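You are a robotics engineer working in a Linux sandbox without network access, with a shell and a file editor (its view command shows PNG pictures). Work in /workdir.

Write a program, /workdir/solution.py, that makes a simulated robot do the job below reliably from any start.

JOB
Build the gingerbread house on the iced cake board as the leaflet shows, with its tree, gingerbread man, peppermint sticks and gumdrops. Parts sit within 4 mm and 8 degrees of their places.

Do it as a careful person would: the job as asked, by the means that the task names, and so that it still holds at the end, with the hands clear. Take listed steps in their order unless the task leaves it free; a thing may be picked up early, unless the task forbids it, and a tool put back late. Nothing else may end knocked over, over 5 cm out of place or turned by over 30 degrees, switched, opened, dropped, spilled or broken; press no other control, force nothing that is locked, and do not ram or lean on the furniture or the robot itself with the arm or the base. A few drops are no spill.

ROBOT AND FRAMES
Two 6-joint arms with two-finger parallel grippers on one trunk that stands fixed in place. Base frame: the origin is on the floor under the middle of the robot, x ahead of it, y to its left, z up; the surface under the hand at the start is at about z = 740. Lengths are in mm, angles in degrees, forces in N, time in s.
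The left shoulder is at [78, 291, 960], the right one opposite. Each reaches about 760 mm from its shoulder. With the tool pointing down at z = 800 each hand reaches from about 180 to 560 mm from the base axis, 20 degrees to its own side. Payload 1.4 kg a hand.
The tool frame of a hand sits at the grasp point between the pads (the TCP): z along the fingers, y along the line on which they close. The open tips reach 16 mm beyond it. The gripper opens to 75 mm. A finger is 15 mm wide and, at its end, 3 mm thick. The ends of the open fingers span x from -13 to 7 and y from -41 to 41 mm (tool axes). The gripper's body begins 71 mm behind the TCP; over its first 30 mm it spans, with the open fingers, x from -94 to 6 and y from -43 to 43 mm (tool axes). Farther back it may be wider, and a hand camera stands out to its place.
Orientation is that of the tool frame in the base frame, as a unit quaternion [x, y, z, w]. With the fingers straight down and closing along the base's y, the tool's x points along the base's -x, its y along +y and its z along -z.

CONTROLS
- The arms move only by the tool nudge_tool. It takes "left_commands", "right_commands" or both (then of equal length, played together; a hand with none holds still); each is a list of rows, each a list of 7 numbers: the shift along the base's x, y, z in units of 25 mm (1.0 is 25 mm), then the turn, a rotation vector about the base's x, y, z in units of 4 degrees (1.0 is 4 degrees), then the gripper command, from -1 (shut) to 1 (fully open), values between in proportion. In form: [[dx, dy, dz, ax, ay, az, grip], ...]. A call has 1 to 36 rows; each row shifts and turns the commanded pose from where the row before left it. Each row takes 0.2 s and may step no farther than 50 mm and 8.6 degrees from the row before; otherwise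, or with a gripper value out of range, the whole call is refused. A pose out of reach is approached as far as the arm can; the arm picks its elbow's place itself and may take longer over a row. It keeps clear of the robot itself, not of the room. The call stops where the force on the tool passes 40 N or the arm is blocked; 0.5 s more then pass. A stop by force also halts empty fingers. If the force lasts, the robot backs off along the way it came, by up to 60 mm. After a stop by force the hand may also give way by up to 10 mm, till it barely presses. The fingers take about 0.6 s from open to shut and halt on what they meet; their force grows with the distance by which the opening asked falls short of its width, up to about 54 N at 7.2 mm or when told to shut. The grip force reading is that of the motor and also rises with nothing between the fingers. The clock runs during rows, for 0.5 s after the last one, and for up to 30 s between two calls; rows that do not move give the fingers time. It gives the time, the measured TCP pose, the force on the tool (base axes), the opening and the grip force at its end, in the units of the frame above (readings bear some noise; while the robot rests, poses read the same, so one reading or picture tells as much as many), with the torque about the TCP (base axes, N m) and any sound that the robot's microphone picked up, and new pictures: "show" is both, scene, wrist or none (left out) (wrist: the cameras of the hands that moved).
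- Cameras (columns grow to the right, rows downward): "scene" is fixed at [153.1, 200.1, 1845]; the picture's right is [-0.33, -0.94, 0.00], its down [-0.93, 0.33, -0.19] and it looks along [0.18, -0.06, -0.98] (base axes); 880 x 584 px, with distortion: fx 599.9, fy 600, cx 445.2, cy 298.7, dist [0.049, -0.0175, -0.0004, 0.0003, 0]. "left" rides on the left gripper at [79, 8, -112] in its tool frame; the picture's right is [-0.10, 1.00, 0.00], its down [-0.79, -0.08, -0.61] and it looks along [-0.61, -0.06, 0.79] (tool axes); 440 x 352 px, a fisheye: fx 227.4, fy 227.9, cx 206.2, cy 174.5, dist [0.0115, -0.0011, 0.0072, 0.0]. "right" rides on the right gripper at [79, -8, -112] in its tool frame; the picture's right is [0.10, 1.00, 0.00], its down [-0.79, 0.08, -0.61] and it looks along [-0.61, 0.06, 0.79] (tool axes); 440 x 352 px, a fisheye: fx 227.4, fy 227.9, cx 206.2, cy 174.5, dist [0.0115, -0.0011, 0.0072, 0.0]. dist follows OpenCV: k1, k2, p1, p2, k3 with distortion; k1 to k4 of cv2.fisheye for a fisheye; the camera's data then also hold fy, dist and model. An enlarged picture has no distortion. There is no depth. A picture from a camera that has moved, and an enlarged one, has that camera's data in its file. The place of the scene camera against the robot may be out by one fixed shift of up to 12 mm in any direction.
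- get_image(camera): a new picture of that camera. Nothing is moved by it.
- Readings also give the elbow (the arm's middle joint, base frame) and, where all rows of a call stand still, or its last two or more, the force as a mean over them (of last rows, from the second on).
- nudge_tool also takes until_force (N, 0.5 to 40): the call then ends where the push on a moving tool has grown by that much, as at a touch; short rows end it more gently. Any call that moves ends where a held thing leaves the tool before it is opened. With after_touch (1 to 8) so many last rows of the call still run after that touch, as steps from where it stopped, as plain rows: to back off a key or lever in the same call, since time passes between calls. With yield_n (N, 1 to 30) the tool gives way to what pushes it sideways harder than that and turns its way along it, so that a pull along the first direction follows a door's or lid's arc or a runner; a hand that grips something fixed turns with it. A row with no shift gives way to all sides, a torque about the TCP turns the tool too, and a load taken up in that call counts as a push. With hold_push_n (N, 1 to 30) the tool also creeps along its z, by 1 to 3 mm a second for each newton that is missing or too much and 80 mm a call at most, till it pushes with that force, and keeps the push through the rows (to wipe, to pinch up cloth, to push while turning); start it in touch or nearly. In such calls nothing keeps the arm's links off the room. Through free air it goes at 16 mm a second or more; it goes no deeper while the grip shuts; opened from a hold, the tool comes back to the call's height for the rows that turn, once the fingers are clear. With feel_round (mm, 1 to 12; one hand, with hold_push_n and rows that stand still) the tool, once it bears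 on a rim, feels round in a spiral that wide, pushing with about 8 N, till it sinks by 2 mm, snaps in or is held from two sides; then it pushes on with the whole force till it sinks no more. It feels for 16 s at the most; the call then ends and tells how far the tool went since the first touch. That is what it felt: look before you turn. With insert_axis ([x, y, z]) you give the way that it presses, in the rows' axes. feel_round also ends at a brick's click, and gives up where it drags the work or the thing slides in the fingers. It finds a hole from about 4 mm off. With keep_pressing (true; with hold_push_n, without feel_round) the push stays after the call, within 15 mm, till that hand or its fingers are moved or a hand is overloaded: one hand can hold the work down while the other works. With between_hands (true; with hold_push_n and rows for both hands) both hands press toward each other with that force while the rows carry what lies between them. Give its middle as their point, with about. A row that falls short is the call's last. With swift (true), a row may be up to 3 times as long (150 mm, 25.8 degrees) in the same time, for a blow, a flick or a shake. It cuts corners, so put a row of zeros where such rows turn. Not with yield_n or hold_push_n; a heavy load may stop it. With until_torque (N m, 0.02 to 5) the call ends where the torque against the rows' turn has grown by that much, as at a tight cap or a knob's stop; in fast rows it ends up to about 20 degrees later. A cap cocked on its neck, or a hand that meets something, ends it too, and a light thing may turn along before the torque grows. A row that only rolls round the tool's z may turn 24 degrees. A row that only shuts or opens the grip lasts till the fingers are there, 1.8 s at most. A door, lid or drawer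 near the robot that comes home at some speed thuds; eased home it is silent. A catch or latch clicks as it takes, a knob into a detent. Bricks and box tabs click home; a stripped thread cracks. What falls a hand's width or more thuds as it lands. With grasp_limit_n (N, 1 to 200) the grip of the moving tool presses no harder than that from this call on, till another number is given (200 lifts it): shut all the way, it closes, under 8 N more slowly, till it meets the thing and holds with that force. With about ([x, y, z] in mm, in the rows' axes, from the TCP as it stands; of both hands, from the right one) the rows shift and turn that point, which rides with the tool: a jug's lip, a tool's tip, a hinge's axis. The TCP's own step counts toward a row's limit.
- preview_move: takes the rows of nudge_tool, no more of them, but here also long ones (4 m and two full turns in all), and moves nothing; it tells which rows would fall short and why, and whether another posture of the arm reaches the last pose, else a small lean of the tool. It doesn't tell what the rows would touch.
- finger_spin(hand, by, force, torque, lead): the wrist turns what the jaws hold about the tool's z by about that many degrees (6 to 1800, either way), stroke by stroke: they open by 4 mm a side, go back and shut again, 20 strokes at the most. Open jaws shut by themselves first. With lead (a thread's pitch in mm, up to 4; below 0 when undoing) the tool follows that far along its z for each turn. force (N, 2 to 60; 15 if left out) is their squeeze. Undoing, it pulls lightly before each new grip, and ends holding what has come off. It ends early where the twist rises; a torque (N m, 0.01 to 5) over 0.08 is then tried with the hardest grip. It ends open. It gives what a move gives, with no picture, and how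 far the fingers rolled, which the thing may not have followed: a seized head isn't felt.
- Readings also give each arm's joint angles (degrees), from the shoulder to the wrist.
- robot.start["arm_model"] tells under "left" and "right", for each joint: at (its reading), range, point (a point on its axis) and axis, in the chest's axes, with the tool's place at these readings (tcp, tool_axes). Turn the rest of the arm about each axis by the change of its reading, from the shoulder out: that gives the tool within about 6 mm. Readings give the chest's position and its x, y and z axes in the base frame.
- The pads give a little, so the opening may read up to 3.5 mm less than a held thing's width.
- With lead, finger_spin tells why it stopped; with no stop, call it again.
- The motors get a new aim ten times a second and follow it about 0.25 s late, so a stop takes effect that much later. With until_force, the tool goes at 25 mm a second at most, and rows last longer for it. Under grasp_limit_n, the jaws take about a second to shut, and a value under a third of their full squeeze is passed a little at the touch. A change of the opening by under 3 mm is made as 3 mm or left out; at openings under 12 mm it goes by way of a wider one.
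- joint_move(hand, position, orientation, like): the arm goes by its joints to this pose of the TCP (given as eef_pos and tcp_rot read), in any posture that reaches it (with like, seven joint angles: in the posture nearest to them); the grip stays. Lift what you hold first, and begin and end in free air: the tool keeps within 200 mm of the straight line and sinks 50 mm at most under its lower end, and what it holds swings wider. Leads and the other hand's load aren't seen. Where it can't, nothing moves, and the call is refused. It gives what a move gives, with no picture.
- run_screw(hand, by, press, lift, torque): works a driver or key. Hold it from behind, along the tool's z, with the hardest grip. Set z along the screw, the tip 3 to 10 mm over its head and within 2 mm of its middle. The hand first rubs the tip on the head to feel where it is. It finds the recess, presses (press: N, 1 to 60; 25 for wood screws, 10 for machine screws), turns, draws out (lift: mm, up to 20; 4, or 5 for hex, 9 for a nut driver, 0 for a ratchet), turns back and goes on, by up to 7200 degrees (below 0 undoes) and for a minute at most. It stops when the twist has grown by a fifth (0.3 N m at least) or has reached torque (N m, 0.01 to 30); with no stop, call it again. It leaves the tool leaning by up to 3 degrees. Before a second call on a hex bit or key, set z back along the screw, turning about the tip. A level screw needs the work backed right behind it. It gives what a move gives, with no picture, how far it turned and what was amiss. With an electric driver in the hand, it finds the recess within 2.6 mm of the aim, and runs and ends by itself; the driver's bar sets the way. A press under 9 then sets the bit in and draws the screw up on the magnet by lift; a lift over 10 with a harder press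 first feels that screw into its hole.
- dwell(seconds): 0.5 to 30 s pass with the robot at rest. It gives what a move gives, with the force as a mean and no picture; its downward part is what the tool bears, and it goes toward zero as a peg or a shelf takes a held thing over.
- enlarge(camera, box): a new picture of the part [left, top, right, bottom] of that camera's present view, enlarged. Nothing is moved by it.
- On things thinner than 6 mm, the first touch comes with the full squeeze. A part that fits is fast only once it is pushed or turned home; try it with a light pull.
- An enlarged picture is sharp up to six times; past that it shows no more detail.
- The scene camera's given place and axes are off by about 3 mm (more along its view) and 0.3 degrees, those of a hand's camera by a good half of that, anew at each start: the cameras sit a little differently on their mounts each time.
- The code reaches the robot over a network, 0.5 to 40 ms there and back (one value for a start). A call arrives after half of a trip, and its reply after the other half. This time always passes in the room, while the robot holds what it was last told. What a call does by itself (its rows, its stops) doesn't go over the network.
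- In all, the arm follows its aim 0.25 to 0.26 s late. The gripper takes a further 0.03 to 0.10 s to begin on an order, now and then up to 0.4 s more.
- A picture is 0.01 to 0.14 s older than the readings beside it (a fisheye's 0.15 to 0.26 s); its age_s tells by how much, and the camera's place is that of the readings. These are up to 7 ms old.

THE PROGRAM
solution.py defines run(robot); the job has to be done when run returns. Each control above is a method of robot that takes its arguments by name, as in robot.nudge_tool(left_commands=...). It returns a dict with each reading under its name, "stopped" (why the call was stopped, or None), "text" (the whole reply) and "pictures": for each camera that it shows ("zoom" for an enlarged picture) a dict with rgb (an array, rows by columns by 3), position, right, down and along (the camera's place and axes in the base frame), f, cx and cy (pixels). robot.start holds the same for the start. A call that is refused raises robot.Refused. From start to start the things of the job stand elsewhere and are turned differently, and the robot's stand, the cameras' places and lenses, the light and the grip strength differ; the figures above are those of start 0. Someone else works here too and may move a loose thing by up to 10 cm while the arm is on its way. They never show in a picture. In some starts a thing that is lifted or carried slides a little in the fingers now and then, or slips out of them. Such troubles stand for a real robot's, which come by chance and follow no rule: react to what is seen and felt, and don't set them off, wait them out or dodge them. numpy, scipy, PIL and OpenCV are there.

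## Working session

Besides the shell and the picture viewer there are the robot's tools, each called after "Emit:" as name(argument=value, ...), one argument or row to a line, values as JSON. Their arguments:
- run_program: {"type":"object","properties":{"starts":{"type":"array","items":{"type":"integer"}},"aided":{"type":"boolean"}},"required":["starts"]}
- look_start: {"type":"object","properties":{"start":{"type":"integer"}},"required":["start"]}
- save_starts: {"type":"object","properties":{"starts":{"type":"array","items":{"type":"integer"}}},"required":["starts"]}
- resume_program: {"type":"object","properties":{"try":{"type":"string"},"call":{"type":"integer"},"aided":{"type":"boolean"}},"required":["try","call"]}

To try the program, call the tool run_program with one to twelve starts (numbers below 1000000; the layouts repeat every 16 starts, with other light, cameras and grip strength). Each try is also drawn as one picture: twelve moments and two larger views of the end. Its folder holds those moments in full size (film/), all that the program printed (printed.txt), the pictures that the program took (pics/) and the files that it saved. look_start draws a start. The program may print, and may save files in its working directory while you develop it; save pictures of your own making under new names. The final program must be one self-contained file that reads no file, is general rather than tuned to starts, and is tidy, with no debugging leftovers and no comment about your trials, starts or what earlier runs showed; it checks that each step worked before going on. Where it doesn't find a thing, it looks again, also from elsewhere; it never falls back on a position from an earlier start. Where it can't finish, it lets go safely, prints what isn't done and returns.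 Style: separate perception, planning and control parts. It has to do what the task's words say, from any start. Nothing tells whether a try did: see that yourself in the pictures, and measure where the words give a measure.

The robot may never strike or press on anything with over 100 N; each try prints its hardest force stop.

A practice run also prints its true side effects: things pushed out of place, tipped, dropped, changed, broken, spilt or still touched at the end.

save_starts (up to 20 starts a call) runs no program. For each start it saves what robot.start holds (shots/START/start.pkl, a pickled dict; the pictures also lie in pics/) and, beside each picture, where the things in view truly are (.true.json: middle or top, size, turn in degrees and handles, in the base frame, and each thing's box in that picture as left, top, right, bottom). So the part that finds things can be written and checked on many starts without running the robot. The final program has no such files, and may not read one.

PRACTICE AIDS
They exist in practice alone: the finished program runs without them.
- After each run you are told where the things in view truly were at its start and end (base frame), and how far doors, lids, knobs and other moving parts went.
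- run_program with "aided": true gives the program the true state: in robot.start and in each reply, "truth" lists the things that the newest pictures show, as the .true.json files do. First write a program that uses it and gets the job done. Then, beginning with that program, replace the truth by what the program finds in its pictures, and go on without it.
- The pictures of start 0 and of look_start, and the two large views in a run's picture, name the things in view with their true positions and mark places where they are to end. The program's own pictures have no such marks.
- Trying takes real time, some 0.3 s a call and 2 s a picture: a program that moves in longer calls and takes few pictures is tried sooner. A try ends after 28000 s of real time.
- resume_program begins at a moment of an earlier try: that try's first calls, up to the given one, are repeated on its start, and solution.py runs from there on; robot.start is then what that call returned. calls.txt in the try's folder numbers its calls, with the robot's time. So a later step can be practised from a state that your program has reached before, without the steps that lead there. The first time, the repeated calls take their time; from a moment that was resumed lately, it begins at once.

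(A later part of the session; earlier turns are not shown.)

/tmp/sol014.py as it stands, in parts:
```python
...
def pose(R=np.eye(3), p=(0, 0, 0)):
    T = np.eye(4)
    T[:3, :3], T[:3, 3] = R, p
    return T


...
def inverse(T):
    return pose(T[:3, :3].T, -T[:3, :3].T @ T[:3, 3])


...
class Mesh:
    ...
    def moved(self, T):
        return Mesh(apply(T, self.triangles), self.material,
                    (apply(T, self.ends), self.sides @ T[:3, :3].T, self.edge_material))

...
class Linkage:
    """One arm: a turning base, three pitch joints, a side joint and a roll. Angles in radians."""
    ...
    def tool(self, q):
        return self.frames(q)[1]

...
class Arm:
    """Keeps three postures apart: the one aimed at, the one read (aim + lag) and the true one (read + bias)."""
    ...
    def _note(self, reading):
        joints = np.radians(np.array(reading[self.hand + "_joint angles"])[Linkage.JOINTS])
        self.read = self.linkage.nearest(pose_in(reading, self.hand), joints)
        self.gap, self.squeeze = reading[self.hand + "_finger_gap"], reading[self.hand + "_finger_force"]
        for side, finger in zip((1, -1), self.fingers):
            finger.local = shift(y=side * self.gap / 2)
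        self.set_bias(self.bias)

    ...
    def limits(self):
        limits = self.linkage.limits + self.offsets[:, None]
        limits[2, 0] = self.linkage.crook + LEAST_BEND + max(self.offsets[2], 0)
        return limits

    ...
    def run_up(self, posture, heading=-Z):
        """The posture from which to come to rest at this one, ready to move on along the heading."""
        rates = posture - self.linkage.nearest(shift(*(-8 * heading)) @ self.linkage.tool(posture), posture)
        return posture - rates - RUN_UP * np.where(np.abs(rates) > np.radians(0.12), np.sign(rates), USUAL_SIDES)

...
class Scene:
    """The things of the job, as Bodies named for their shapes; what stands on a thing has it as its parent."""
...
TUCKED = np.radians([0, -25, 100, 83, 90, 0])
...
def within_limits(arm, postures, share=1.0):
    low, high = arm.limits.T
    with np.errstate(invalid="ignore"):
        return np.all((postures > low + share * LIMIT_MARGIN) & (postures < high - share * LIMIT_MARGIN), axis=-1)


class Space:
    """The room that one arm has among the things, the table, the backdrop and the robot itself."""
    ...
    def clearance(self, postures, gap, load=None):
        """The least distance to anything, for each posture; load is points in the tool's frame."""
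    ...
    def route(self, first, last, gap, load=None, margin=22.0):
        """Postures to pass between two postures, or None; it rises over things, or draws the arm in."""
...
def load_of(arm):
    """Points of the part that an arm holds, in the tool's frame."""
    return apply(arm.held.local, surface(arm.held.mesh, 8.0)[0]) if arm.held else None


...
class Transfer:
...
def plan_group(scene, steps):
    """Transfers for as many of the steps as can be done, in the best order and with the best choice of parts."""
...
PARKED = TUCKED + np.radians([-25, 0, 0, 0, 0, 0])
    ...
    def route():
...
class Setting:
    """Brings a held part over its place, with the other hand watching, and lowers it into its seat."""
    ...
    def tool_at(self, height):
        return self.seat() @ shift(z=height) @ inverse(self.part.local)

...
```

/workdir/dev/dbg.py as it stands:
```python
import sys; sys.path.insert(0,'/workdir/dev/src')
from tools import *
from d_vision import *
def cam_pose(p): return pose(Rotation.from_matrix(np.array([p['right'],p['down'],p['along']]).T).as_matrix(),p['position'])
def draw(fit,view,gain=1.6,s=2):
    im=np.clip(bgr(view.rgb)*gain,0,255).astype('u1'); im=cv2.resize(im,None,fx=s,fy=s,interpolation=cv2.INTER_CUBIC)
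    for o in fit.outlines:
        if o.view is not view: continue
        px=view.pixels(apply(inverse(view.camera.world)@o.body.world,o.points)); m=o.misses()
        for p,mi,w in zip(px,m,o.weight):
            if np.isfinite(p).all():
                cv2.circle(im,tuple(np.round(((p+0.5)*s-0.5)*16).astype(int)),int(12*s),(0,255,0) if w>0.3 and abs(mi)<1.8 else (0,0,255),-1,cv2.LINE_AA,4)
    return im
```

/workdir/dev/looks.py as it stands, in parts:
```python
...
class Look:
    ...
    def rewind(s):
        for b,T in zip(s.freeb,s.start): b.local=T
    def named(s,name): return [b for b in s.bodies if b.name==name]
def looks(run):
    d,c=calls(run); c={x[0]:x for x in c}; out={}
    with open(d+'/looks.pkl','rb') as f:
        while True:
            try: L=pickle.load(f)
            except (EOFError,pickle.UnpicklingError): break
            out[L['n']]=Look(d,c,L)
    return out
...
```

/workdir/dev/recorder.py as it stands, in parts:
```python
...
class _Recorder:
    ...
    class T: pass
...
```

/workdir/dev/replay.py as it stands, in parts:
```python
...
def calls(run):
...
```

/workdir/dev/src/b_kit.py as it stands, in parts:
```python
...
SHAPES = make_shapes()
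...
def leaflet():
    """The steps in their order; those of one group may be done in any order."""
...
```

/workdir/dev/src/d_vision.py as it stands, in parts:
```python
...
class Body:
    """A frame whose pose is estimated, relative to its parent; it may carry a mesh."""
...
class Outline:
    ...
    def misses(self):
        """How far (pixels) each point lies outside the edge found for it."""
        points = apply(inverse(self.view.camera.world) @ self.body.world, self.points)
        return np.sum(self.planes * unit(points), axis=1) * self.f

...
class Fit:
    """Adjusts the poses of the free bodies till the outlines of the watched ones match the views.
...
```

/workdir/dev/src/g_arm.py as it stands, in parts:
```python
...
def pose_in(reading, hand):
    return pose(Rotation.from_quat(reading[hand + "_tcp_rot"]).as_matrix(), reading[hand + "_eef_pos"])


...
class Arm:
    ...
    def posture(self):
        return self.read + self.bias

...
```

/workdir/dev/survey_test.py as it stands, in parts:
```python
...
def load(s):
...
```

```bash
cd /workdir/runs; cut -d']' -f2- 018_start13/log.txt | sed 's/\.0 / /g; s/\.0\]/]/g' | cut -c1-150
```

```text
 [26 18 95.9 41 90.4 0.9]
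 0 0 [2 0 -2 5 5 5] [-0.8 0.3 0.6] [2 -1 -1 6 5 5] [-1.2 0.3 0.1]
 0 1 [1 -0 -4 10 4 7] [-1.9 0.7 1.2] [0 2 -6 12 4 6] [0 0.6 -0.8]
 0 2 [-1 -3 1 6 2 4] [-1.9 1.7 1.1] [-1 -1 -0 7 2 4] [-0.2 0.1 -0.6]
 0 3 [-2 -2 -1 6 2 3] [-1.1 2.1 1.2] [-2 -2 -0 6 2 3] [-0.3 0.2 -0.8]
 0 4 [-1 1 -5 11 2 4] [-1.8 2 0.4] [-1 0 -4 10 3 3] [0.5 -0.2 0.8]
 0 5 [-0 -1 1 4 5 6] [-1.7 2 -0.5] [0 -2 1 3 4 6] [0.2 -0.7 1]
 1 0 [1 2 -4 7 1 6] [-1.3 -0.1 0.2] [-1 1 -4 8 2 4] [0.1 1.5 0.3]
 1 1 [1 -1 -2 7 4 8] [-1.8 1 0.7] [0 -2 -1 8 4 6] [-0.2 0.4 0.5]
 1 2 [-0 -2 0 6 5 6] [-1.8 2.1 0.3] [1 0 -1 6 5 6] [-0 -0.7 -0.9]
 1 3 [0 -2 -1 7 5 7] [-1.9 1.7 0.8] [0 -1 -1 8 3 5] [-0.4 -0.2 -0.4]
 1 4 [1 -1 -1 7 4 6] [-1.8 1.1 0.7] [-0 1 -3 8 2 5] [0 -0.1 -0.8]
 1 5 [-1 -1 3 4 3 5] [-2.1 2.4 -1.4] [-1 -1 3 2 1 2] [0.3 -0.6 0.2]
 2 0 [-0 1 -4 8 5 7] [-0.9 1.5 0.8] [0 1 -3 7 5 7] [-0.1 -0.2 -0.6]
 2 1 [-1 0 -4 9 2 5] [-1.3 1.4 0.9] [-1 2 -3 7 1 4] [0.4 -0.4 -0.9]
 2 2 [-1 -1 2 4 3 5] [-1.6 1.9 -0.7] [0 -1 1 5 2 5] [-0.3 -0.7 0.8]
 2 3 [0 -4 4 -0 4 6] [-1.1 1.2 0.6] [-0 -1 1 6 4 4] [-0.9 0.9 -1.3]
 2 4 [-2 1 -2 8 2 5] [-1.4 2.4 -0.5] [-3 2 -3 8 1 3] [0.7 0.2 -0.2]
 2 5 [-2 2 -5 9 2 4] [-0.1 2.3 0.4] [-2 1 -2 7 2 3] [-0.8 0.3 -0.6]
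 3 0 [-2 3 -5 8 1 2] [0 1.5 -0.1] [-2 2 -3 7 1 2] [-0.8 0.5 -0.8]
 3 1 [-0 1 -2 2 4 3] [0.3 0.9 0.3] [-1 0 -2 4 3 3] [-0.4 0.5 0.1]
 3 2 [-1 2 -1 4 4 3] [-0.5 2.1 -1.1] [-1 4 -2 7 3 4] [-0.6 -0.1 -1]
 3 3 [-3 2 -2 3 -1 4] [0.5 1.6 -0.6] [-3 3 -0 3 0 4] [-0.9 0.3 -1.4]
 3 4 [-2 2 3 -1 0 3] [-0.5 1.7 -2.8] [-3 4 -0 4 0 3] [-0.2 0.8 -0.3]
 3 5 [-1 2 2 -0 2 4] [-0.5 1.6 -2.7] [-3 3 2 1 0 1] [-0.3 1.2 -0.7]
 creep [-20 -2 52 -43 22 27] [0.1 2 -2.2]
 creep [-17 -10 53 -35 23 29] [-0.3 2 -1.8]
 creep [-12 -7 60 -44 25 34] [-0.4 1.7 -2.2]
 creep [-15 -10 64 -46 24 31] [-0.4 1.9 -2.3]
 creep [-12 -20 65 -37 25 34] [-0.8 1.9 -1.7]
 creep [-9 -1 62 -29 22 40] [-1.3 1.7 -3]
 creep [-13 10 52 -17 31 46] [-1.1 2.2 -3.3]
 creep [-9 -4 62 -23 35 49] [-1.3 2.1 -2.8]
 creep [-16 26 40 -21 29 43] [-0.4 2.1 -3.7]
 creep [-22 24 36 -17 16 40] [-0.4 2.1 -3.4]
 creep [-16 25 44 -16 16 46] [-1 1.9 -3.9]
 creep [-22 31 41 -18 11 29] [-0.6 2.2 -4.2]
 creep [-16 22 38 -7 16 46] [-1.1 1.9 -3.5]
 creep [-25 21 43 -11 12 38] [-0.9 2.5 -3.7]
 creep [-20 21 40 -7 14 42] [-1 2.2 -3.5]
 creep [-16 6 50 -14 19 45] [-1.2 2.1 -3]
 creep [-20 27 31 -4 12 31] [-0.8 2.1 -3.5]
 creep [-20 19 40 -27 20 41] [-0.2 2 -3.1]
 creep [-22 26 35 -19 16 40] [-0.3 2.1 -3.5]
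 creep [-19 16 38 -11 15 32] [-0.7 2.1 -3]
 creep [-20 6 44 -18 17 31] [-0.7 2.2 -2.6]
 creep [-18 3 54 -25 18 32] [-0.9 2.2 -2.8]
 creep [-19 1 54 -22 18 31] [-0.9 2.3 -2.7]
 creep [-17 20 50 -17 14 34] [-1.2 2.1 -3.9]
 [17.3 10.1 102 53.1 88 -7.4]
 0 0 [-4 8 -0 2 0 -0] [-0.4 2.4 -4.5] [-2 8 1 1 -1 -0] [-0.5 -0.8 -0.4]
 0 1 [-1 6 7 -4 3 2] [-1.4 1.9 -6.2] [-2 7 2 -2 2 1] [1.3 -0.1 1.1]
 0 2 [-2 6 6 -4 3 3] [-1 2.2 -5.8] [0 6 4 -5 4 4] [0.8 -1.5 0.7]
 0 3 [-2 6 3 -1 3 1] [-0.9 2.3 -5] [-1 6 3 -3 3 1] [1.1 -0.8 0.7]
 0 4 [-2 8 3 -2 3 1] [-0.4 2.2 -5.6] [-1 7 4 -4 3 1] [-0.1 -0.6 -0.3]
 0 5 [-3 5 7 -2 2 1] [-1.6 2.8 -5.6] [-2 5 5 -2 2 2] [0.4 -0.7 0.7]
 1 0 [-2 5 6 -4 3 3] [-0.9 2.5 -5.6] [-3 6 4 -4 2 0] [0.9 -0.3 0.5]
 1 1 [-4 4 7 -4 3 1] [-1.2 3.4 -5.6] [-3 5 5 -4 2 1] [0.6 -0.9 0.5]
 1 2 [-3 6 5 -2 3 3] [-1.1 2.6 -5.6] [-2 4 8 -6 2 2] [0.3 -0.7 0.1]
 1 3 [-4 9 4 -4 2 4] [-0.1 2.6 -7] [-2 8 3 -3 2 3] [-0.2 -0.7 1.1]
 1 4 [-1 5 9 -5 5 4] [-1.9 2.1 -6.9] [-1 6 3 -3 2 3] [2 -1.2 2.6]
 1 5 [-1 6 9 -7 5 5] [-1.1 2 -7.1] [-1 6 6 -4 3 3] [0.1 -0.5 1.3]
 2 0 [-0 8 5 -2 3 4] [-1.3 1.4 -6.3] [-2 8 4 -4 3 3] [1.2 0.5 0.6]
 2 1 [-0 7 5 -3 6 5] [-1.2 1.8 -6] [-0 7 3 -3 5 3] [0.7 -0.2 0.7]
 2 2 [-2 7 5 -3 5 2] [-0.9 2.7 -6.1] [-2 8 5 -4 2 2] [0.2 -1.1 -0.4]
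 2 3 [-1 5 8 -6 2 4] [-1.3 1.7 -6.4] [-2 5 6 -6 2 4] [1 -0.1 0.6]
 2 4 [-1 8 4 -2 3 3] [-1 1.6 -6] [-1 8 3 -2 2 2] [0 -0.3 -0]
 2 5 [-3 7 5 -3 2 1] [-0.9 2.5 -5.8] [-1 6 6 -4 2 3] [-0.2 -0.8 0.1]
 3 0 [1 6 6 -4 4 6] [-1.8 0.5 -6.2] [0 7 4 -3 5 5] [1.2 0.8 0.8]
 3 1 [-3 5 6 -2 -0 3] [-1.5 2.1 -5.4] [-2 6 5 -1 2 3] [-0.2 0.3 -0.2]
 3 2 [-5 5 5 -2 -1 1] [-1 2.8 -4.9] [-3 4 9 -4 1 1] [-1.1 -0.3 -1.3]
 3 3 [-2 3 8 -4 3 3] [-1.9 2.7 -5.4] [-1 4 8 -4 4 4] [-0 -0.7 -0.2]
 3 4 [-4 3 7 -0 -1 0] [-2.7 3.2 -5] [-4 4 7 -3 2 1] [1.2 -0 -0.3]
 3 5 [-5 2 10 -5 1 1] [-2.1 3.9 -5.8] [-3 1 11 -6 2 2] [-0.2 -0.8 0]
 creep [-36 48 53 -12 28 15] [-1.4 3.4 -5]
 creep [-41 28 87 -26 27 11] [-2.3 3.9 -5.5]
 creep [-34 28 91 -41 29 18] [-2 3.4 -5.6]
 creep [-35 34 71 -27 29 16] [-1.6 3.4 -5.1]
 creep [-36 33 65 -33 19 18] [-1.2 3 -4.7]
 creep [-38 29 74 -37 18 16] [-1.4 3.1 -4.9]
 creep [-36 32 69 -35 19 17] [-1.3 3 -4.8]
 creep [-27 30 68 -33 31 11] [-1.4 2.9 -4.7]
 creep [-28 23 79 -37 30 10] [-1.7 3.1 -4.8]
 creep [-30 32 66 -21 31 21] [-1.8 3.1 -4.8]
 creep [-32 28 91 -29 28 8] [-2.6 3.5 -5.6]
 creep [-34 37 70 -29 29 6] [-1.6 3.4 -5.2]
 creep [-34 25 90 -37 29 6] [-2.2 3.5 -5.4]
 creep [-26 28 85 -36 31 14] [-2.2 3 -5.4]
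 creep [-50 22 97 -54 14 -10] [-1.7 4 -5.5]
 creep [-48 29 89 -39 26 -7] [-1.9 4.3 -5.6]
 creep [-43 27 81 -44 16 -3] [-1.5 3.5 -5.1]
 creep [-41 34 71 -27 28 -1] [-1.7 3.8 -5]
 creep [-40 33 62 -31 17 -1] [-1.2 3.3 -4.6]
 creep [-44 22 92 -50 16 -4] [-1.8 3.7 -5.3]
 creep [-38 27 75 -37 18 2] [-1.6 3.2 -4.8]
 creep [-38 23 81 -39 18 2] [-1.8 3.3 -4.8]
 creep [-30 31 75 -53 20 9] [-1.1 2.7 -5]
 creep [-35 31 82 -49 19 5] [-1.6 3.1 -5.3]
```

```bash
cd /workdir/dev; cat > /tmp/a.py <<'EOF'
from replay import *
from g_arm import *
np.set_printoptions(suppress=True,precision=2,linewidth=200)
d,c=calls('018_start13')
L=Linkage(c[0][3],'left')
for n,name,args,r in c[-24:]:
    j=np.array(r['left_joint angles'])[Linkage.JOINTS]; T=pose_in(r,'left')
    print(n,j,np.degrees(L.posture(T))-j,r['left_eef_pos'],L.tool(np.radians(j))[:3,3]-T[:3,3], r['right_eef_pos'])
print(c[-1][3]['text'])
EOF
./py /tmp/a.py
```

```text
125 [ 16.9  10.5 102.8  52.8  88.3  -7.4] [ 0.    0.07 -0.18  0.04 -0.02  0.08] [378.6, 203.8, 934.4] [-0.65  0.34 -0.46] [286.6, -416.3, 954.7]
126 [ 16.8  10.4 103.1  52.6  88.2  -7.5] [-0.02 -0.04 -0.   -0.03  0.05  0.07] [377.7, 204.8, 933.4] [-0.21 -0.14 -0.25] [286.6, -416.3, 954.7]
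127 [ 16.8  10.4 103.3  52.3  88.2  -7.5] [-0.01 -0.05 -0.02 -0.01  0.06  0.07] [378.0, 204.7, 932.7] [-0.24 -0.12 -0.39] [286.6, -416.3, 954.7]
128 [ 16.7  10.3 103.3  52.2  88.2  -7.6] [ 0.01  0.11 -0.09  0.1   0.04  0.09] [378.4, 205.1, 932.7] [ 0.01 -0.03  0.19] [286.6, -416.3, 954.7]
129 [ 16.7  10.3 103.4  52.1  88.2  -7.6] [-0.07  0.09 -0.12  0.02 -0.08  0.03] [378.8, 205.1, 932.5] [-0.46 -0.01 -0.05] [286.6, -416.3, 954.7]
130 [ 16.6  10.3 103.5  52.   88.2  -7.7] [-0.06  0.04  0.01 -0.05 -0.1   0.05] [378.6, 205.7, 931.8] [-0.14  0.04  0.22] [286.6, -416.3, 954.7]
131 [ 16.5  10.3 103.6  51.9  88.1  -7.8] [-0.01  0.06 -0.   -0.06 -0.01  0.1 ] [378.7, 206.0, 931.3] [-0.2   0.11  0.29] [286.6, -416.3, 954.7]
132 [ 16.5  10.3 103.7  51.8  88.1  -7.8] [ 0.01  0.03  0.02 -0.05  0.09 -0.03] [378.6, 206.3, 930.9] [-0.17 -0.17  0.25] [286.6, -416.3, 954.7]
133 [ 16.4  10.3 103.9  51.7  88.1  -7.9] [ 0.03 -0.04  0.06 -0.13  0.07 -0.01] [378.3, 206.9, 930.2] [-0.24  0.02  0.06] [286.6, -416.3, 954.7]
134 [ 16.3  10.3 104.1  51.5  88.1  -8. ] [ 0.04  0.05 -0.13  0.11  0.05  0.13] [378.2, 207.4, 929.7] [-0.1   0.19 -0.31] [286.6, -416.3, 954.7]
135 [ 16.2  10.2 104.4  51.4  88.1  -8.1] [ 0.05  0.09 -0.05  0.    0.01  0.03] [377.4, 208.2, 928.3] [-0.11  0.31  0.28] [286.6, -416.3, 954.7]
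136 [ 16.1  10.3 104.4  51.2  88.   -8.2] [ 0.05  0.08 -0.13  0.08  0.1   0.04] [378.4, 208.5, 928.2] [-0.23  0.13 -0.1 ] [286.6, -416.3, 954.7]
137 [ 16.1  10.3 104.6  51.1  88.   -8.3] [-0.02 -0.04  0.01 -0.03  0.08  0.08] [377.8, 209.1, 927.4] [-0.17 -0.23 -0.2 ] [286.6, -416.3, 954.7]
138 [ 16.1  10.3 104.8  50.9  88.   -8.3] [-0.   -0.01 -0.11  0.06  0.08  0.09] [377.8, 209.0, 926.9] [-0.34 -0.08 -0.56] [286.6, -416.3, 954.7]
139 [ 15.8  10.3 104.8  50.8  88.   -8.5] [-0.01 -0.08  0.14 -0.15 -0.1  -0.02] [378.3, 210.4, 926.2] [0.11 0.2  0.17] [286.6, -416.3, 954.7]
140 [ 15.7  10.2 105.   50.7  87.9  -8.6] [ 0.04  0.08 -0.01 -0.03  0.09  0.04] [378.1, 211.1, 925.6] [-0.1  -0.    0.42] [286.6, -416.3, 954.7]
141 [ 15.8  10.3 105.1  50.5  87.9  -8.6] [-0.09 -0.03 -0.06  0.   -0.02  0.01] [378.5, 210.8, 925.5] [-0.39 -0.33 -0.43] [286.6, -416.3, 954.7]
142 [ 15.7  10.2 105.2  50.5  87.9  -8.6] [-0.04  0.13 -0.12  0.04  0.08 -0.03] [378.3, 211.5, 925.0] [-0.47 -0.36  0.16] [286.6, -416.3, 954.7]
143 [ 15.7  10.3 105.2  50.3  87.9  -8.7] [-0.1   0.02 -0.08  0.08 -0.05 -0.  ] [378.8, 211.4, 924.9] [-0.18 -0.4  -0.23] [286.6, -416.3, 954.7]
144 [ 15.5  10.3 105.5  50.1  87.9  -8.7] [-0.01 -0.09  0.05 -0.04 -0.08 -0.1 ] [378.2, 212.2, 923.6] [ 0.06  0.1  -0.25] [286.6, -416.3, 954.7]
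145 [ 15.5  10.3 105.5  50.1  87.9  -8.8] [-0.01 -0.05  0.   -0.03 -0.08 -0.01] [378.4, 212.2, 923.6] [-0.11  0.17 -0.25] [286.6, -416.3, 954.7]
146 [ 15.4  10.2 105.6  50.   87.9  -8.9] [ 0.01  0.01  0.09 -0.08 -0.1   0.02] [378.2, 212.7, 923.0] [0.24 0.3  0.46] [286.6, -416.3, 954.7]
147 [ 15.4  10.3 105.8  49.7  87.9  -8.9] [ 0.02 -0.   -0.04 -0.04 -0.09  0.02] [378.9, 212.5, 922.3] [-0.29  0.46 -0.21] [286.6, -416.3, 954.7]
148 [ 15.3  10.3 106.   49.6  87.8  -9. ] [ 0.   -0.   -0.04 -0.03 -0.02  0.01] [378.4, 213.3, 921.4] [-0.27  0.16 -0.2 ] [286.6, -416.3, 954.7]
clock: 208.9
left_eef_pos: [378.4, 213.3, 921.4]
left_tcp_rot: [0.211, 0.969, -0.026, 0.122]
left_wrist_force: [0.6, 0.1, 1.1]
left_ft_torque: [0.04, 0.03, 0.01]
left_finger_gap: 75.0
left_finger_force: 0.1
left_joint angles: [15.3, 10.3, 0.0, 106.0, 49.6, 87.8, -9.0]
left_elbow: [124.9, 282.0, 1219.8]
right_eef_pos: [286.6, -416.3, 954.7]
right_tcp_rot: [0.004, 1.0, -0.003, -0.006]
right_wrist_force: [0.5, 0.1, 0.1]
right_ft_torque: [-0.03, -0.01, 0.04]
right_finger_gap: 75.0
right_finger_force: 0.1
right_joint angles: [-23.1, 5.7, 0.0, 104.5, 70.4, 90.5, -22.5]
right_elbow: [103.1, -318.1, 1222.8]
left joints allow a turn about the tool's z of: [110.0, -130.0]
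chest position: [-0.1, 0.0, 959.9]
chest axes: [[1.0, 0.0, 0.0], [0.0, 1.0, 0.0], [0.0, 0.0, 1.0]]
```

```bash
cd /workdir/dev; cat replay.py plan_test.py fake.py truth.py
```

```text
import sys; sys.path.insert(0,'/workdir/dev')
import pickle,cv2,glob,os,numpy as np
def calls(run):
    d=glob.glob(f'/workdir/runs/{run}')[0]; out=[]
    with open(d+'/calls.pkl','rb') as f:
        while True:
            try: out.append(pickle.load(f))
            except (EOFError,pickle.UnpicklingError): break
    files=sorted((f for f in os.listdir(d+'/pics') if f.endswith('.png') and not f.startswith('000_')),key=lambda f:int(f.split('_')[0])); i=0
    for n,name,args,r in out:
        for k,p in (r.get('pictures') or {}).items():
            if n==0: p['file']=f'000_{k}.png'
            else: p['file']=files[i]; assert k in files[i]; i+=1
    return d,out
def full(d,c):
    n,name,args,r=c; r=dict(r)
    if r.get('pictures'): r['pictures']={k:dict(p,rgb=cv2.imread(f'{d}/pics/'+p['file'])[...,::-1].copy()) for k,p in r['pictures'].items()}
    return r
class End(BaseException): pass
class Replay:
    """gives the recorded replies in order, whatever is asked"""
    class Refused(Exception): pass
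    def __init__(s,run,until=None):
        s.d,s.c=calls(run); s.start=full(s.d,s.c[0]); s.i=0; s.until=until or len(s.c)-1
    def __getattr__(s,name):
        def call(**a):
            s.i+=1
            if s.i>s.until: raise End()
            if s.c[s.i][1]!=name: print('replay diverges at',s.i,name,s.c[s.i][1]); raise End()
            return full(s.d,s.c[s.i])
        return call
from truth import *
from j_plan import *
import time
def truth_scene(s,offsets=None):
    start=pickle.load(open(f'/workdir/shots/{s}/start.pkl','rb'))
    class R: pass
    r=R(); r.start=start
    S=Scene([Arm(r,h) for h in ('left','right')]); B=truth_world(layout(s))
    for b in B.values(): b.name=b.kind
    S.things=list(B.values()); S.board=B['board']
    y=S.add('yellow gumdrop'); y.local=shift(260,-350,740)
    S.note_far_edge()
    if offsets is not None:
        for a in S.arms: a.offsets=np.radians(offsets)
    return S
def whole(S):
    out=[]; keep=[(b,b.parent,b.local) for b in S.things]; bad=0; worst=0
    for steps in leaflet():
        plan=plan_group(S,steps)
        for t in plan:
            g=t.grasp.local; tilt=np.degrees(np.arccos(-g[2,2])); worst=max(worst,t.cost-(4 if 'gum' in t.step.name else 0))
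            out.append(f'{t.step.name[:3]}:{t.arm.hand[0]}{t.cost:.1f}/{tilt:.0f}'+(f'/l{t.lean}' if t.lean else '')+('E' if t.grasp.width==35.2 else ''))
            t.part.parent=S.board; t.part.local=t.place
        for step in steps:
            if step not in [t.step for t in plan]:
                out.append(f'{step.name[:3]}:NONE'); part=S.loose(step.name)[0]; part.parent=S.board; part.local=step.places[0]; bad+=1
    for b,p,l in keep: b.parent,b.local=p,l
    return bad,worst,' '.join(out)
if __name__=='__main__':
  for s in map(int,sys.argv[1:]):
    S=truth_scene(s); t0=time.time(); r=whole(S); print(s,f'{time.time()-t0:.0f}s',r[2])
    if r[0] or r[1]>5:
        B=S.board.local
        for dx,dy,a in ((-45,0,0),(-40,20,20),(-40,20,-20),(-40,-20,20),(-40,-20,-20)):
            S.board.local=shift(dx,dy)@B@turn(Z,a); r=whole(S); print('    ',dx,dy,a,r[0],round(r[1],1),[w for w in r[2].split() if 'NONE' in w])
"""a kinematic stand-in for the robot, to check planning code offline"""
import sys; sys.path.insert(0,'/workdir/dev')
import pickle,numpy as np,importlib.util,os
from scipy.spatial.transform import Rotation as Rot
def load(path='/workdir/solution.py'):
    sp=importlib.util.spec_from_file_location('sol',path); m=importlib.util.module_from_spec(sp); sp.loader.exec_module(m); return m
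class Fake:
    class Refused(Exception): pass
    def __init__(s,n):
        import json
        s.start=pickle.load(open(f'/workdir/shots/{n}/start.pkl','rb')); s.r=dict(s.start); s.start['truth']=json.load(open(f'/workdir/shots/{n}/pics/000_scene.true.json'))['things']
    def nudge_tool(s,**k):
        for h in ('left','right'):
            rows=k.get(h+'_commands',[]); assert len(rows)<=36
            for r in rows:
                assert np.linalg.norm(r[:3])<=2 and np.linalg.norm(r[3:6])<=2.15,r
                s.r[h+'_eef_pos']=np.array(s.r[h+'_eef_pos'])+25*np.array(r[:3]); s.r[h+'_tcp_rot']=(Rot.from_rotvec(np.radians(4*np.array(r[3:6])))*Rot.from_quat(s.r[h+'_tcp_rot'])).as_quat()
                s.r[h+'_finger_gap']=(r[6]+1)*37.5; s.r['clock']+=.2
        s.r['clock']+=.5; return dict(s.r,pictures={})
    def get_image(s,camera): return {'pictures':s.start['pictures']}
    def enlarge(s,camera,box): return {'pictures':{'zoom':s.start['pictures'][camera]}}
if __name__=='__main__':
    os.chdir('/tmp'); load().run(Fake(int(sys.argv[1]))); print(open('log.txt').read())
from dbg import *
NAMES={1:'wall',5:'wall',2:'doorway gable',6:'window gable',3:'lower tree half',7:'upper tree half',9:'door',10:'man',4:'roof',8:'roof',11:'chimney',14:'red gumdrop',15:'green gumdrop'}
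def layout(s):
    return json.load(open(f'/workdir/shots/{s%16}/pics/000_scene.true.json'))['things']
def truth_world(t):
    Pz=lambda x: shift(*x['centre'][:2],x['foot_top_z'][0])@turn(Z,x['yaw'])
    B={}
    def mk(name,kind,T,parent=None):
        b=Body(name,T,SHAPES[kind],parent); b.kind=kind; B[name]=b; return b
    mk('board','board',shift(0,0,BOARD_THICKNESS)@Pz(t[0]))
    for r,ids in (('wide rack',(1,5,2,6)),('narrow rack',(9,10,3,7))):
        c=np.array([t[i]['centre'][:2] for i in ids]); d=c[3]-c[0]
        R=mk(r,r,shift(*c.mean(0),740)@turn(Z,np.degrees(np.arctan2(d[1],d[0]))-90))
        for i,y in zip(ids,RACK_SLOTS): mk(NAMES[i]+(' 2' if i==5 else ''),NAMES[i],shift(0,y,8),R)
    for i in (4,8,11,14,15): mk(NAMES[i]+(' 2' if i==8 else ''),NAMES[i],Pz(t[i]))
    H=mk('stick holder','stick holder',shift(*(np.array(t[12]['centre'][:2])+t[13]['centre'][:2])/2,740)@turn(Z,t[12]['yaw']))
    mk('stick','stick',shift(-20,0,4),H); mk('stick 2','stick',shift(20,0,4),H)
    return B
```

```bash
cd /workdir/dev; cat > state.py <<'EOF'
"""offline scene from a saved state"""
from replay import *
import builtins; builtins.log=lambda *a: print(*a); builtins.show=lambda *a: None
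from l_handle import *
np.set_printoptions(suppress=True,precision=1,linewidth=200)
def scene_at(run,n,at=None):
    d,c=calls(run); st=pickle.load(open(f'{d}/state_{n}.pkl','rb')); c={x[0]:x for x in c}
    class R: start=st['start']
    S=Scene([Arm(R,h) for h in ('left','right')])
    S.things=[Body(nm,T,SHAPES[nm]) for nm,T,p,_ in st['things']]; S.board=S.things[0]; S.unseen=[]; S.far_edge=st['far']; S.table,S.mount.local=st['table'],st['mount']; S.__dict__.update(st['extra'])
    for b,(nm,T,p,place) in zip(S.things,st['things']):
        b.parent=None if p is None else S.things[p]
        if place is not None: S.places[b]=place
    k=at or n
    while 'left_eef_pos' not in c[k][3]: k-=1
    for a,s in zip(S.arms,st['arms']):
        a.aim,a.offsets,a.bias,a.lag,a.opening,a.camera.local,S.tints[a]=s; a._note(c[k][3])
    return S
def why(space,q,gap,load=None):
    space.clearance(q,gap,load); return [np.round(f.min(axis=1),0) for f in space.found]
EOF
cat > /tmp/a.py <<'EOF'
from state import *
S=scene_at('014_start0',497,509); L,R=S.arms
print(np.degrees(L.posture),L.tool.position,np.degrees(R.posture),R.tool.position)
sp=Space(S,L)
print(why(sp,L.posture,L.gap), why(sp,PARKED,L.gap), why(sp,L.run_up(PARKED),L.gap))
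print(why(sp,np.linspace(L.posture,np.r_[L.posture[0],TUCKED[1:4],L.posture[4:]],12),L.gap))
print(sp.route(L.posture,PARKED,L.gap))
print(S.far_edge[1][25:50], S.board.position)
EOF
./py /tmp/a.py; grep -n "PLAN" ../runs/014_start0/log.txt | cut -c1-100
```

```text
[ 53.9  49.2  68.9  60.9  89.8 -40.5] [339.  -34.7 829.2] [  6.9  61.5  58.3  60.6  91.1 -83.7] [ 549.9 -287.9  776.5]
[array([4.]), array([57.]), array([95.]), array([184.])] [array([178.]), array([57.]), array([496.]), array([54.])] [array([178.]), array([57.]), array([496.]), array([54.])]
[array([  4.,  20.,  56.,  91., 178., 178., 178., 178., 178., 178., 178., 178.]), array([57., 57., 57., 57., 57., 57., 57., 57., 57., 57., 57., 57.]), array([ 95., 109., 116., 123., 138., 160., 182., 209., 238., 268., 299., 329.]), array([184., 179., 173., 166., 159., 152., 144., 136., 128., 120., 113., 105.])]
[array([ 0.9,  0.7,  1.2,  1.1,  1.6, -0.7])]
[584.8 585.8 587.8 589.8 591.9 593.9 595.8 597.7 599.9 601.9 603.8 603.8 603.8 603.8 603.8 603.8 603.8 603.8 603.8 603.8 603.3 594.8 584.8 574.8 576.6] [431.   20.8 750. ]
37:[79 171s] PLAN wall left 1.50 0 [0.4 0.0 -0.9 -3.0 0.0 57.3]
59:[112 229s] PLAN wall left 0.20 0 [0.1 0.0 -1.0 -0.6 0.0 49.0]
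79:[142 280s] PLAN door left 1.00 0 [0.3 -0.0 -1.0 -6.8 0.0 43.8]
101:[175 334s] PLAN window gable left 1.30 0 [0.4 0.0 -0.9 -3.0 0.0 90.3]
130:[206 410s] PLAN doorway gable left 0.50 0 [0.3 0.0 -1.0 -1.8 0.0 88.8]
161:[250 478s] PLAN roof right 0.20 0 [0.0 0.0 -1.0 -0.0 0.0 23.0]
189:[292 549s] PLAN roof right 3.30 0 [0.5 0.5 -0.6 -3.8 -3.8 20.5]
224:[343 627s] PLAN lower tree half left 0.20 0 [-0.1 0.0 -1.0 11.6 -0.0 70.0]
248:[380 694s] PLAN chimney right 0.70 0 [-0.4 0.0 -0.9 3.0 -0.0 45.3]
275:[418 757s] PLAN man left 0.70 0 [-0.3 0.0 -0.9 2.4 -0.0 50.6]
303:[459 820s] PLAN upper tree half left 1.80 3 [-0.0 0.0 -1.0 -18.0 -0.0 48.0]
331:[497 911s] PLAN yellow gumdrop right 3.90 0 [0.0 0.0 -1.0 -0.0 -0.0 18.5]
```

```bash
cd /workdir/runs; for r in 014_start0 014_start1 014_start9 ; do echo $r; awk '/PLAN/{on=($0~/roof/)} on' $r/log.txt | grep -E "PLAN|gripped|hover|down|SET|JAM|press" | cut -c1-150|head -24; done; cd ../dev; ./py tr.py 014_start0 roof,gable 284 345
```

```text
014_start0
[250 478s] PLAN roof right 0.20 0 [0.0 0.0 -1.0 -0.0 0.0 23.0]
[256 491s]   hover 10.00 [-0.1 -0.3 2.1] [0.0 -0.1 0.0]
[258 493s]   down [0.8 0.4 -0.6]
[259 496s]   gripped 18.10 15.40
[269 522s]   hover 58.00 [0.9 0.5 59.0 0.5 0.1 0.2] [1.2 0.6]
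[272 525s]   hover 58.00 [-1.3 -0.1 57.5 0.1 0.0 0.3] [1.7 0.3]
[275 529s]   hover 58.00 [0.8 1.0 58.9 0.2 -0.1 0.1] [0.9 1.0]
[278 532s]   hover 58.00 [-0.3 0.4 57.8 -0.4 0.0 0.0] [0.3 0.4]
[281 537s]   down 4 [-2.1 2.3 5.2 0.3 -0.4 -0.4] lag [-1.6 1.7 -0.1]
[284 540s]   down -2.00 [-1.1 3.1 2.6 0.8 -1.6 -0.5] lag [-2.4 2.1 1.9]
[287 542s]   press [-1.0 4.5 0.6 1.0 -1.7 -0.1] lag [-3.4 3.8 3.9]
[291 547s]   SET roof [0.2 3.9 -3.8 2.1 -1.5 -1.8] TRUE ([36.5 -12.3 -47.8],3.00,71)
[292 549s] PLAN roof right 3.30 0 [0.5 0.5 -0.6 -3.8 -3.8 20.5]
[298 559s]   hover 10.00 [0.8 0.4 -0.6] [0.2 0.1 -0.1]
[300 561s]   down [-0.5 -0.4 -0.5]
[301 564s]   gripped 18.00 14.30
[310 588s]   hover 14.00 [0.3 -1.8 11.9 0.1 -0.0 -0.2] [0.6 2.0]
[313 592s]   hover 14.00 [-0.7 1.1 14.9 -0.3 0.1 -0.1] [0.8 1.2]
[316 595s]   hover 14.00 [0.8 0.2 14.0 -0.1 -0.2 -0.2] [1.0 0.3]
[319 598s]   hover 14.00 [-0.7 -0.7 14.4 0.1 -0.0 0.1] [0.8 0.8]
[322 602s]   down -2.00 [0.7 2.5 5.5 2.7 -0.5 -0.2] lag [3.8 1.4 4.6]
[322 602s]   JAM
[326 607s]   hover 14.00 [0.7 -0.5 11.3 0.8 -0.3 0.2] [1.0 0.7]
[329 610s]   hover 14.00 [0.9 0.0 13.8 0.1 -0.2 0.2] [1.1 0.2]
014_start1
[241 455s] PLAN roof right 0.30 0 [0.0 0.0 -1.0 -0.0 -0.0 23.0]
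[247 471s]   hover 10.00 [0.7 -0.8 -2.4] [-0.1 -0.3 -0.2]
[249 474s]   hover 10.00 [0.3 0.1 1.2] [-0.1 -0.2 -0.1]
[251 476s]   down [-0.5 0.5 -0.8]
[252 479s]   gripped 18.60 15.40
[262 501s]   hover 58.00 [0.9 2.0 59.4 0.1 0.0 0.6] [1.5 2.4]
[265 504s]   hover 58.00 [-1.1 -1.1 56.7 0.1 -0.0 0.4] [1.5 1.3]
[268 507s]   hover 58.00 [0.5 0.7 59.3 0.4 -0.2 -0.1] [0.7 0.8]
[271 512s]   down 4 [0.9 2.0 4.1 0.5 -0.5 -0.1] lag [1.3 1.6 0.6]
[274 515s]   down -2.00 [1.8 2.8 1.6 0.7 -0.5 0.5] lag [-0.4 2.0 3.3]
[278 519s]   SET roof [-3.4 -0.8 -4.3 1.3 -0.4 -7.0] TRUE ([10.4 -3.4 -3.8],165.00,38)
[279 521s] PLAN roof left 2.30 0 [-0.6 0.4 -0.7 4.3 -2.5 20.9]
[286 537s]   hover 10.00 [-0.9 0.4 0.7] [-0.4 -0.0 0.3]
[288 539s]   down [-1.5 0.7 -0.0]
[289 542s]   gripped 17.90 15.50
[298 564s]   hover 14.00 [0.7 -3.0 10.8 -0.4 -0.6 -0.1] [0.9 3.1]
[301 567s]   hover 14.00 [0.4 0.6 12.4 0.2 0.0 0.2] [0.7 0.7]
[304 570s]   down -2.00 [-2.5 3.5 7.3 0.1 0.2 -0.3] lag [6.0 -3.2 6.3]
[304 570s]   JAM
[308 575s]   hover 14.00 [1.4 -0.9 14.3 -0.8 -1.0 0.1] [1.6 1.0]
[311 579s]   hover 14.00 [0.8 -1.0 13.3 0.2 0.2 -0.2] [1.1 1.2]
[314 582s]   hover 14.00 [-0.6 0.6 13.8 -0.2 -0.1 0.1] [0.7 0.7]
[317 585s]   down -2.00 [-1.5 1.6 8.1 1.5 0.8 -0.2] lag [5.4 -1.7 5.9]
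[317 585s]   JAM
014_start9
284 enlar doorway gable [-0.2 -1.9 -1.5] yaw 0 tilt 2 | roof [ 3.8 -3.8  7. ] yaw -1 tilt 38 | window gable [-3.1 -0.9 -1.5] yaw 1 tilt 1
285 nudge doorway gable [-2.2 -2.1 -2.5] yaw 0 tilt 3 | roof [ 2.9 -5.   5. ] yaw -1 tilt 37 | window gable [-4.1 -1.  -2.5] yaw 1 tilt 1
288 nudge doorway gable [-2.2 -2.1 -1.5] yaw 0 tilt 2 | roof [ 5.6 -3.8  4.6] yaw -2 tilt 38 | window gable [-3.1 -0.9 -1.5] yaw 1 tilt 1
289 nudge doorway gable [-1.4 -0.  -0.5] yaw 0 tilt 0 | roof [ 58.1 -12.3 -15.4] yaw 3 tilt 71 | window gable [-2.1 -0.8 -0.5] yaw 1 tilt 0
304 nudge doorway gable [-1.4 -0.  -0.5] yaw 0 tilt 0 | roof [ 3.   0.1 27.9] yaw 0 tilt 37 | roof [ 58.1 -12.3 -15.4] yaw 3 tilt 71 | window gable [-2.1 -0.8 -0.5] yaw 1 tilt 0
308 nudge doorway gable [-1.4 -0.  -0.5] yaw 0 tilt 0 | roof [ 1.3 -1.1 13.9] yaw 0 tilt 36 | roof [ 58.1 -12.3 -15.4] yaw 3 tilt 71 | window gable [-2.1 -0.8 -0.5] yaw 1 tilt 0
311 nudge doorway gable [-1.4 -0.  -0.5] yaw 0 tilt 0 | roof [ 1.3  2.1 16.5] yaw 1 tilt 36 | roof [ 58.1 -12.3 -15.4] yaw 3 tilt 71 | window gable [-2.1 -0.8 -0.5] yaw 1 tilt 0
314 nudge doorway gable [-1.4 -0.  -0.5] yaw 0 tilt 0 | roof [ 2.7  0.1 15. ] yaw 1 tilt 36 | roof [ 58.1 -12.3 -15.4] yaw 3 tilt 71 | window gable [-2.1 -0.8 -0.5] yaw 1 tilt 0
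317 nudge doorway gable [-1.4 -0.  -0.5] yaw 0 tilt 0 | roof [ 1.5  0.1 16.6] yaw 2 tilt 36 | roof [ 58.1 -12.3 -15.4] yaw 3 tilt 71 | window gable [-2.1 -0.8 -0.5] yaw 1 tilt 0
320 nudge doorway gable [-1.2 -2.  -1.5] yaw 0 tilt 2 | roof [ 58.1 -12.3 -15.4] yaw 3 tilt 71 | roof [2.2 2.5 7. ] yaw 1 tilt 34 | window gable [-2.  -1.8 -0.5] yaw 1 tilt 2
323 nudge doorway gable [-1.4 -0.  -0.5] yaw 0 tilt 0 | roof [ 58.1 -12.3 -15.4] yaw 3 tilt 71 | roof [-0.5  4.2 20.1] yaw 1 tilt 34 | window gable [-2.  -1.8 -0.5] yaw 0 tilt 4
324 nudge doorway gable [-1.4 -0.  -0.5] yaw 0 tilt 0 | roof [ 1.1  0.8 13.7] yaw 2 tilt 34 | roof [ 58.1 -12.3 -15.4] yaw 3 tilt 71 | window gable [-2.  -1.8 -0.5] yaw 0 tilt 4
327 nudge doorway gable [-1.4 -0.  -0.5] yaw 0 tilt 0 | roof [ 1.4  1.1 16.5] yaw 1 tilt 35 | roof [ 58.1 -12.3 -15.4] yaw 3 tilt 71 | window gable [-2.  -1.8 -0.5] yaw 0 tilt 4
330 nudge doorway gable [-1.4 -0.  -0.5] yaw 0 tilt 0 | roof [ 1.3  2.1 16.5] yaw 1 tilt 35 | roof [ 58.1 -12.3 -15.4] yaw 3 tilt 71 | window gable [-2.  -1.8 -0.5] yaw 0 tilt 4
333 nudge doorway gable [-1.3 -1.  -0.5] yaw 0 tilt 1 | roof [ 58.9 -12.2 -14.8] yaw 3 tilt 71 | roof [1.2 3.2 4.9] yaw 1 tilt 38 | window gable [-1.  -1.6 -0.5] yaw 0 tilt 4
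336 nudge doorway gable [-0.2 -1.9 -0.5] yaw 0 tilt 2 | roof [ 0.4  3.7 -0.7] yaw 0 tilt 37 | roof [ 59.7 -12.  -14.2] yaw 3 tilt 74 | window gable [ 2.1 -2.3 -0.5] yaw 0 tilt 5
339 nudge doorway gable [-0.2 -1.9 -0.5] yaw 0 tilt 2 | roof [ 0.4  3.7 -0.7] yaw 0 tilt 38 | roof [ 59.7 -12.  -14.2] yaw 3 tilt 74 | window gable [ 2.1 -2.3 -0.5] yaw 0 tilt 5
340 nudge doorway gable [-0.2 -1.9 -0.5] yaw 0 tilt 2 | roof [ 1.   3.7 -1.5] yaw -1 tilt 38 | roof [ 59.7 -12.  -14.2] yaw 3 tilt 74 | window gable [ 2.1 -2.3 -0.5] yaw 0 tilt 5
```

```bash
cd /workdir/dev; cat > /tmp/a.py <<'EOF'
from state import *
S=scene_at('014_start0',250,267); L,R=S.arms
steps=leaflet()[4]; t=plan_group(S,steps)[0]; print(t.arm.hand,t.cost,t.grasp.local)
t.part.parent=R.tool; t.part.local=inverse(t.grasp.local); R.held=t.part; R.opening=0
s=Setting(S,t); sp=Space(S,R)
for h in (0,14,22,40,58):
    q=R.linkage.posture(s.tool_at(h)); print(h,np.degrees(q),within_limits(R,q,0.4),np.degrees(R.run_up(q,-s.up)),np.array(why(sp,np.array([q,R.run_up(q,-s.up)]),R.gap,load_of(R))).T)
print(np.degrees(R.limits.T))
EOF
./py /tmp/a.py
```

```text
right 0.22660873393409586 [[-1.  0.  0. -0.]
 [ 0.  1.  0.  0.]
 [-0.  0. -1. 23.]
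 [ 0.  0.  0.  1.]]
0 [ 47.2  32.1  97.2  25.6 119.3  46.4] True [ 48.6  30.4  98.6  28.1 121.3  52. ] [[ 21.  57. -12. 230.   1. 176.  85.]
 [ 27.  57. -16. 229.   1. 190.  75.]]
14 [ 48.1  30.2  97.5  27.8 119.7  47.4] True [ 49.6  28.5  96.4  30.3 121.7  53. ] [[ 33.  57. -15. 229.   4. 184.  73.]
 [ 38.  57. -22. 228.  20. 192.  57.]]
22 [ 48.7  29.1  97.6  29.1 119.9  48. ] True [ 50.1  27.5  96.4  31.6 122.   53.6] [[ 38.  57. -20. 228.  12. 189.  66.]
 [ 44.  57. -24. 227.  28. 195.  50.]]
40 [ 49.9  26.8  97.5  32.1 120.5  49.3] True [ 51.4  25.3  96.2  34.7 122.5  54.9] [[ 50.  57. -26. 226.  30. 191.  48.]
 [ 60.  57. -24. 225.  46. 184.  35.]]
58 [ 51.3  24.7  97.1  35.3 121.   50.7] True [ 52.8  23.2  95.7  38.  123.   56.4] [[ 65.  57. -26. 224.  48. 180.  31.]
 [ 77.  57. -21. 222.  64. 173.  18.]]
[[-146.7  -87.1   22.8  -90.     4.1 -119.2]
 [ 174.3  118.9  173.5   86.   180.1  116.8]]
```

```bash
cd /workdir/dev; cat >> /tmp/a.py <<'EOF'
print(np.degrees(R.posture),why(sp,R.posture,R.gap), np.degrees(L.posture), L.tool.position)
print(why(Space(S,L),L.posture,L.gap))
EOF
./py /tmp/a.py | tail -2
```

```text
[ 51.   26.   93.5  40.9 118.7  52.1] [array([69.]), array([57.]), array([-25.]), array([220.])] [ 41.9 -18.  151.6 -11.1 100.1  51.5] [315.8  63.8 931.9]
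[array([60.]), array([57.]), array([15.]), array([135.])]
```

```bash
cd /workdir/dev; ls ../runs/01[4-7]*/looks.pkl; cat > /tmp/a.py <<'EOF'
from looks import *
import builtins; builtins.log=lambda *a: None
for run in ('014_start0','014_start1','014_start13','016_start9'):
    try: LL=looks(run)
    except Exception as e: print(run,e); continue
    k=0
    for n,L in LL.items():
        held=[b for b in L.named('roof') if b.parent and 'hand' in b.parent.name]
        if not held or held[0] not in L.free: continue
        k+=1
        if k>5 and k%4: continue
        part=held[0]; c=part.local[1,:3]; out=[]
        for share in (1,.98,.96,.94,.92,.9):
            L.rewind(); part.mesh=SHAPES['roof'].moved(pose(np.eye(3)-(1-share)*np.outer(c,c)))
            free=dict(L.free); free[part]=np.maximum(free[part],(2,2,2,2,2,2))
            f=Fit(L.views,L.watched,L.others,free,(16,8,5,3))
            o=[o for o in f.outlines if o.body is part]
            out.append(sum(np.sum(x.weight/(1+x.misses()**2)) for x in o)/max(1,sum(len(x.points) for x in o)))
        print(run,n,len(L.views),np.round(c,1),np.round(out,2),sum(len(x.points) for x in o))
EOF
./py /tmp/a.py
```

```text
../runs/014_start0/looks.pkl
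../runs/014_start1/looks.pkl
../runs/014_start13/looks.pkl
../runs/015_start9/looks.pkl
../runs/016_start9/looks.pkl
../runs/017_start9/looks.pkl
014_start0 261 1 [-0.  1.  0.] [0.57 0.64 0.76 0.81 0.7  0.55] 271
014_start0 266 2 [ 0.  1. -0.] [0.55 0.66 0.75 0.81 0.76 0.65] 312
014_start0 269 2 [ 0.  1. -0.] [0.56 0.68 0.76 0.76 0.64 0.4 ] 314
014_start0 272 2 [ 0.  1. -0.] [0.57 0.68 0.76 0.76 0.64 0.47] 309
014_start0 275 2 [ 0.  1. -0.] [0.56 0.68 0.75 0.75 0.61 0.48] 312
014_start0 284 2 [ 0.  1. -0.] [0.55 0.66 0.73 0.78 0.67 0.46] 242
014_start0 310 2 [-0.7  0.7 -0. ] [0.65 0.69 0.73 0.78 0.75 0.67] 230
014_start0 322 2 [-0.7  0.7 -0. ] [0.61 0.68 0.76 0.77 0.72 0.67] 228
014_start0 335 2 [-0.7  0.7 -0. ] [0.57 0.56 0.58 0.6  0.55 0.52] 173
014_start1 254 1 [-0.3  1.   0. ] [0.55 0.64 0.73 0.8  0.71 0.58] 250
014_start1 259 2 [-0.3  1.  -0. ] [0.55 0.63 0.74 0.79 0.76 0.64] 273
014_start1 262 2 [-0.2  1.  -0. ] [0.51 0.63 0.74 0.78 0.7  0.53] 297
014_start1 265 2 [-0.2  1.  -0. ] [0.5  0.6  0.74 0.78 0.65 0.52] 305
014_start1 268 2 [-0.2  1.  -0. ] [0.5  0.61 0.75 0.79 0.67 0.5 ] 300
014_start1 291 1 [-0.5 -0.9  0. ] [0.65 0.69 0.76 0.75 0.72 0.72] 190
014_start1 304 2 [-0.5 -0.9  0. ] [0.65 0.66 0.72 0.7  0.65 0.62] 173
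014_start1 317 2 [-0.5 -0.9  0. ] [0.63 0.64 0.69 0.68 0.64 0.62] 171
014_start1 331 2 [-0.5 -0.9  0. ] [0.63 0.66 0.72 0.69 0.65 0.55] 199
014_start13 276 1 [ 0.9  0.5 -0. ] [0.56 0.64 0.71 0.77 0.74 0.64] 139
014_start13 280 2 [0.9 0.5 0. ] [0.58 0.63 0.72 0.78 0.73 0.65] 240
014_start13 283 2 [0.9 0.5 0. ] [0.56 0.62 0.69 0.78 0.69 0.59] 185
014_start13 286 2 [0.9 0.5 0. ] [0.56 0.61 0.7  0.77 0.71 0.58] 185
014_start13 289 2 [0.9 0.5 0. ] [0.57 0.61 0.68 0.78 0.72 0.58] 185
014_start13 298 2 [ 0.9  0.5 -0. ] [0.39 0.46 0.5  0.46 0.61 0.51] 138
014_start13 311 2 [ 0.9  0.5 -0. ] [0.56 0.67 0.74 0.82 0.8  0.69] 131
014_start13 324 2 [ 0.9  0.5 -0. ] [0.57 0.6  0.69 0.78 0.77 0.7 ] 206
014_start13 337 2 [ 0.9  0.5 -0. ] [0.49 0.57 0.72 0.86 0.85 0.71] 139
```

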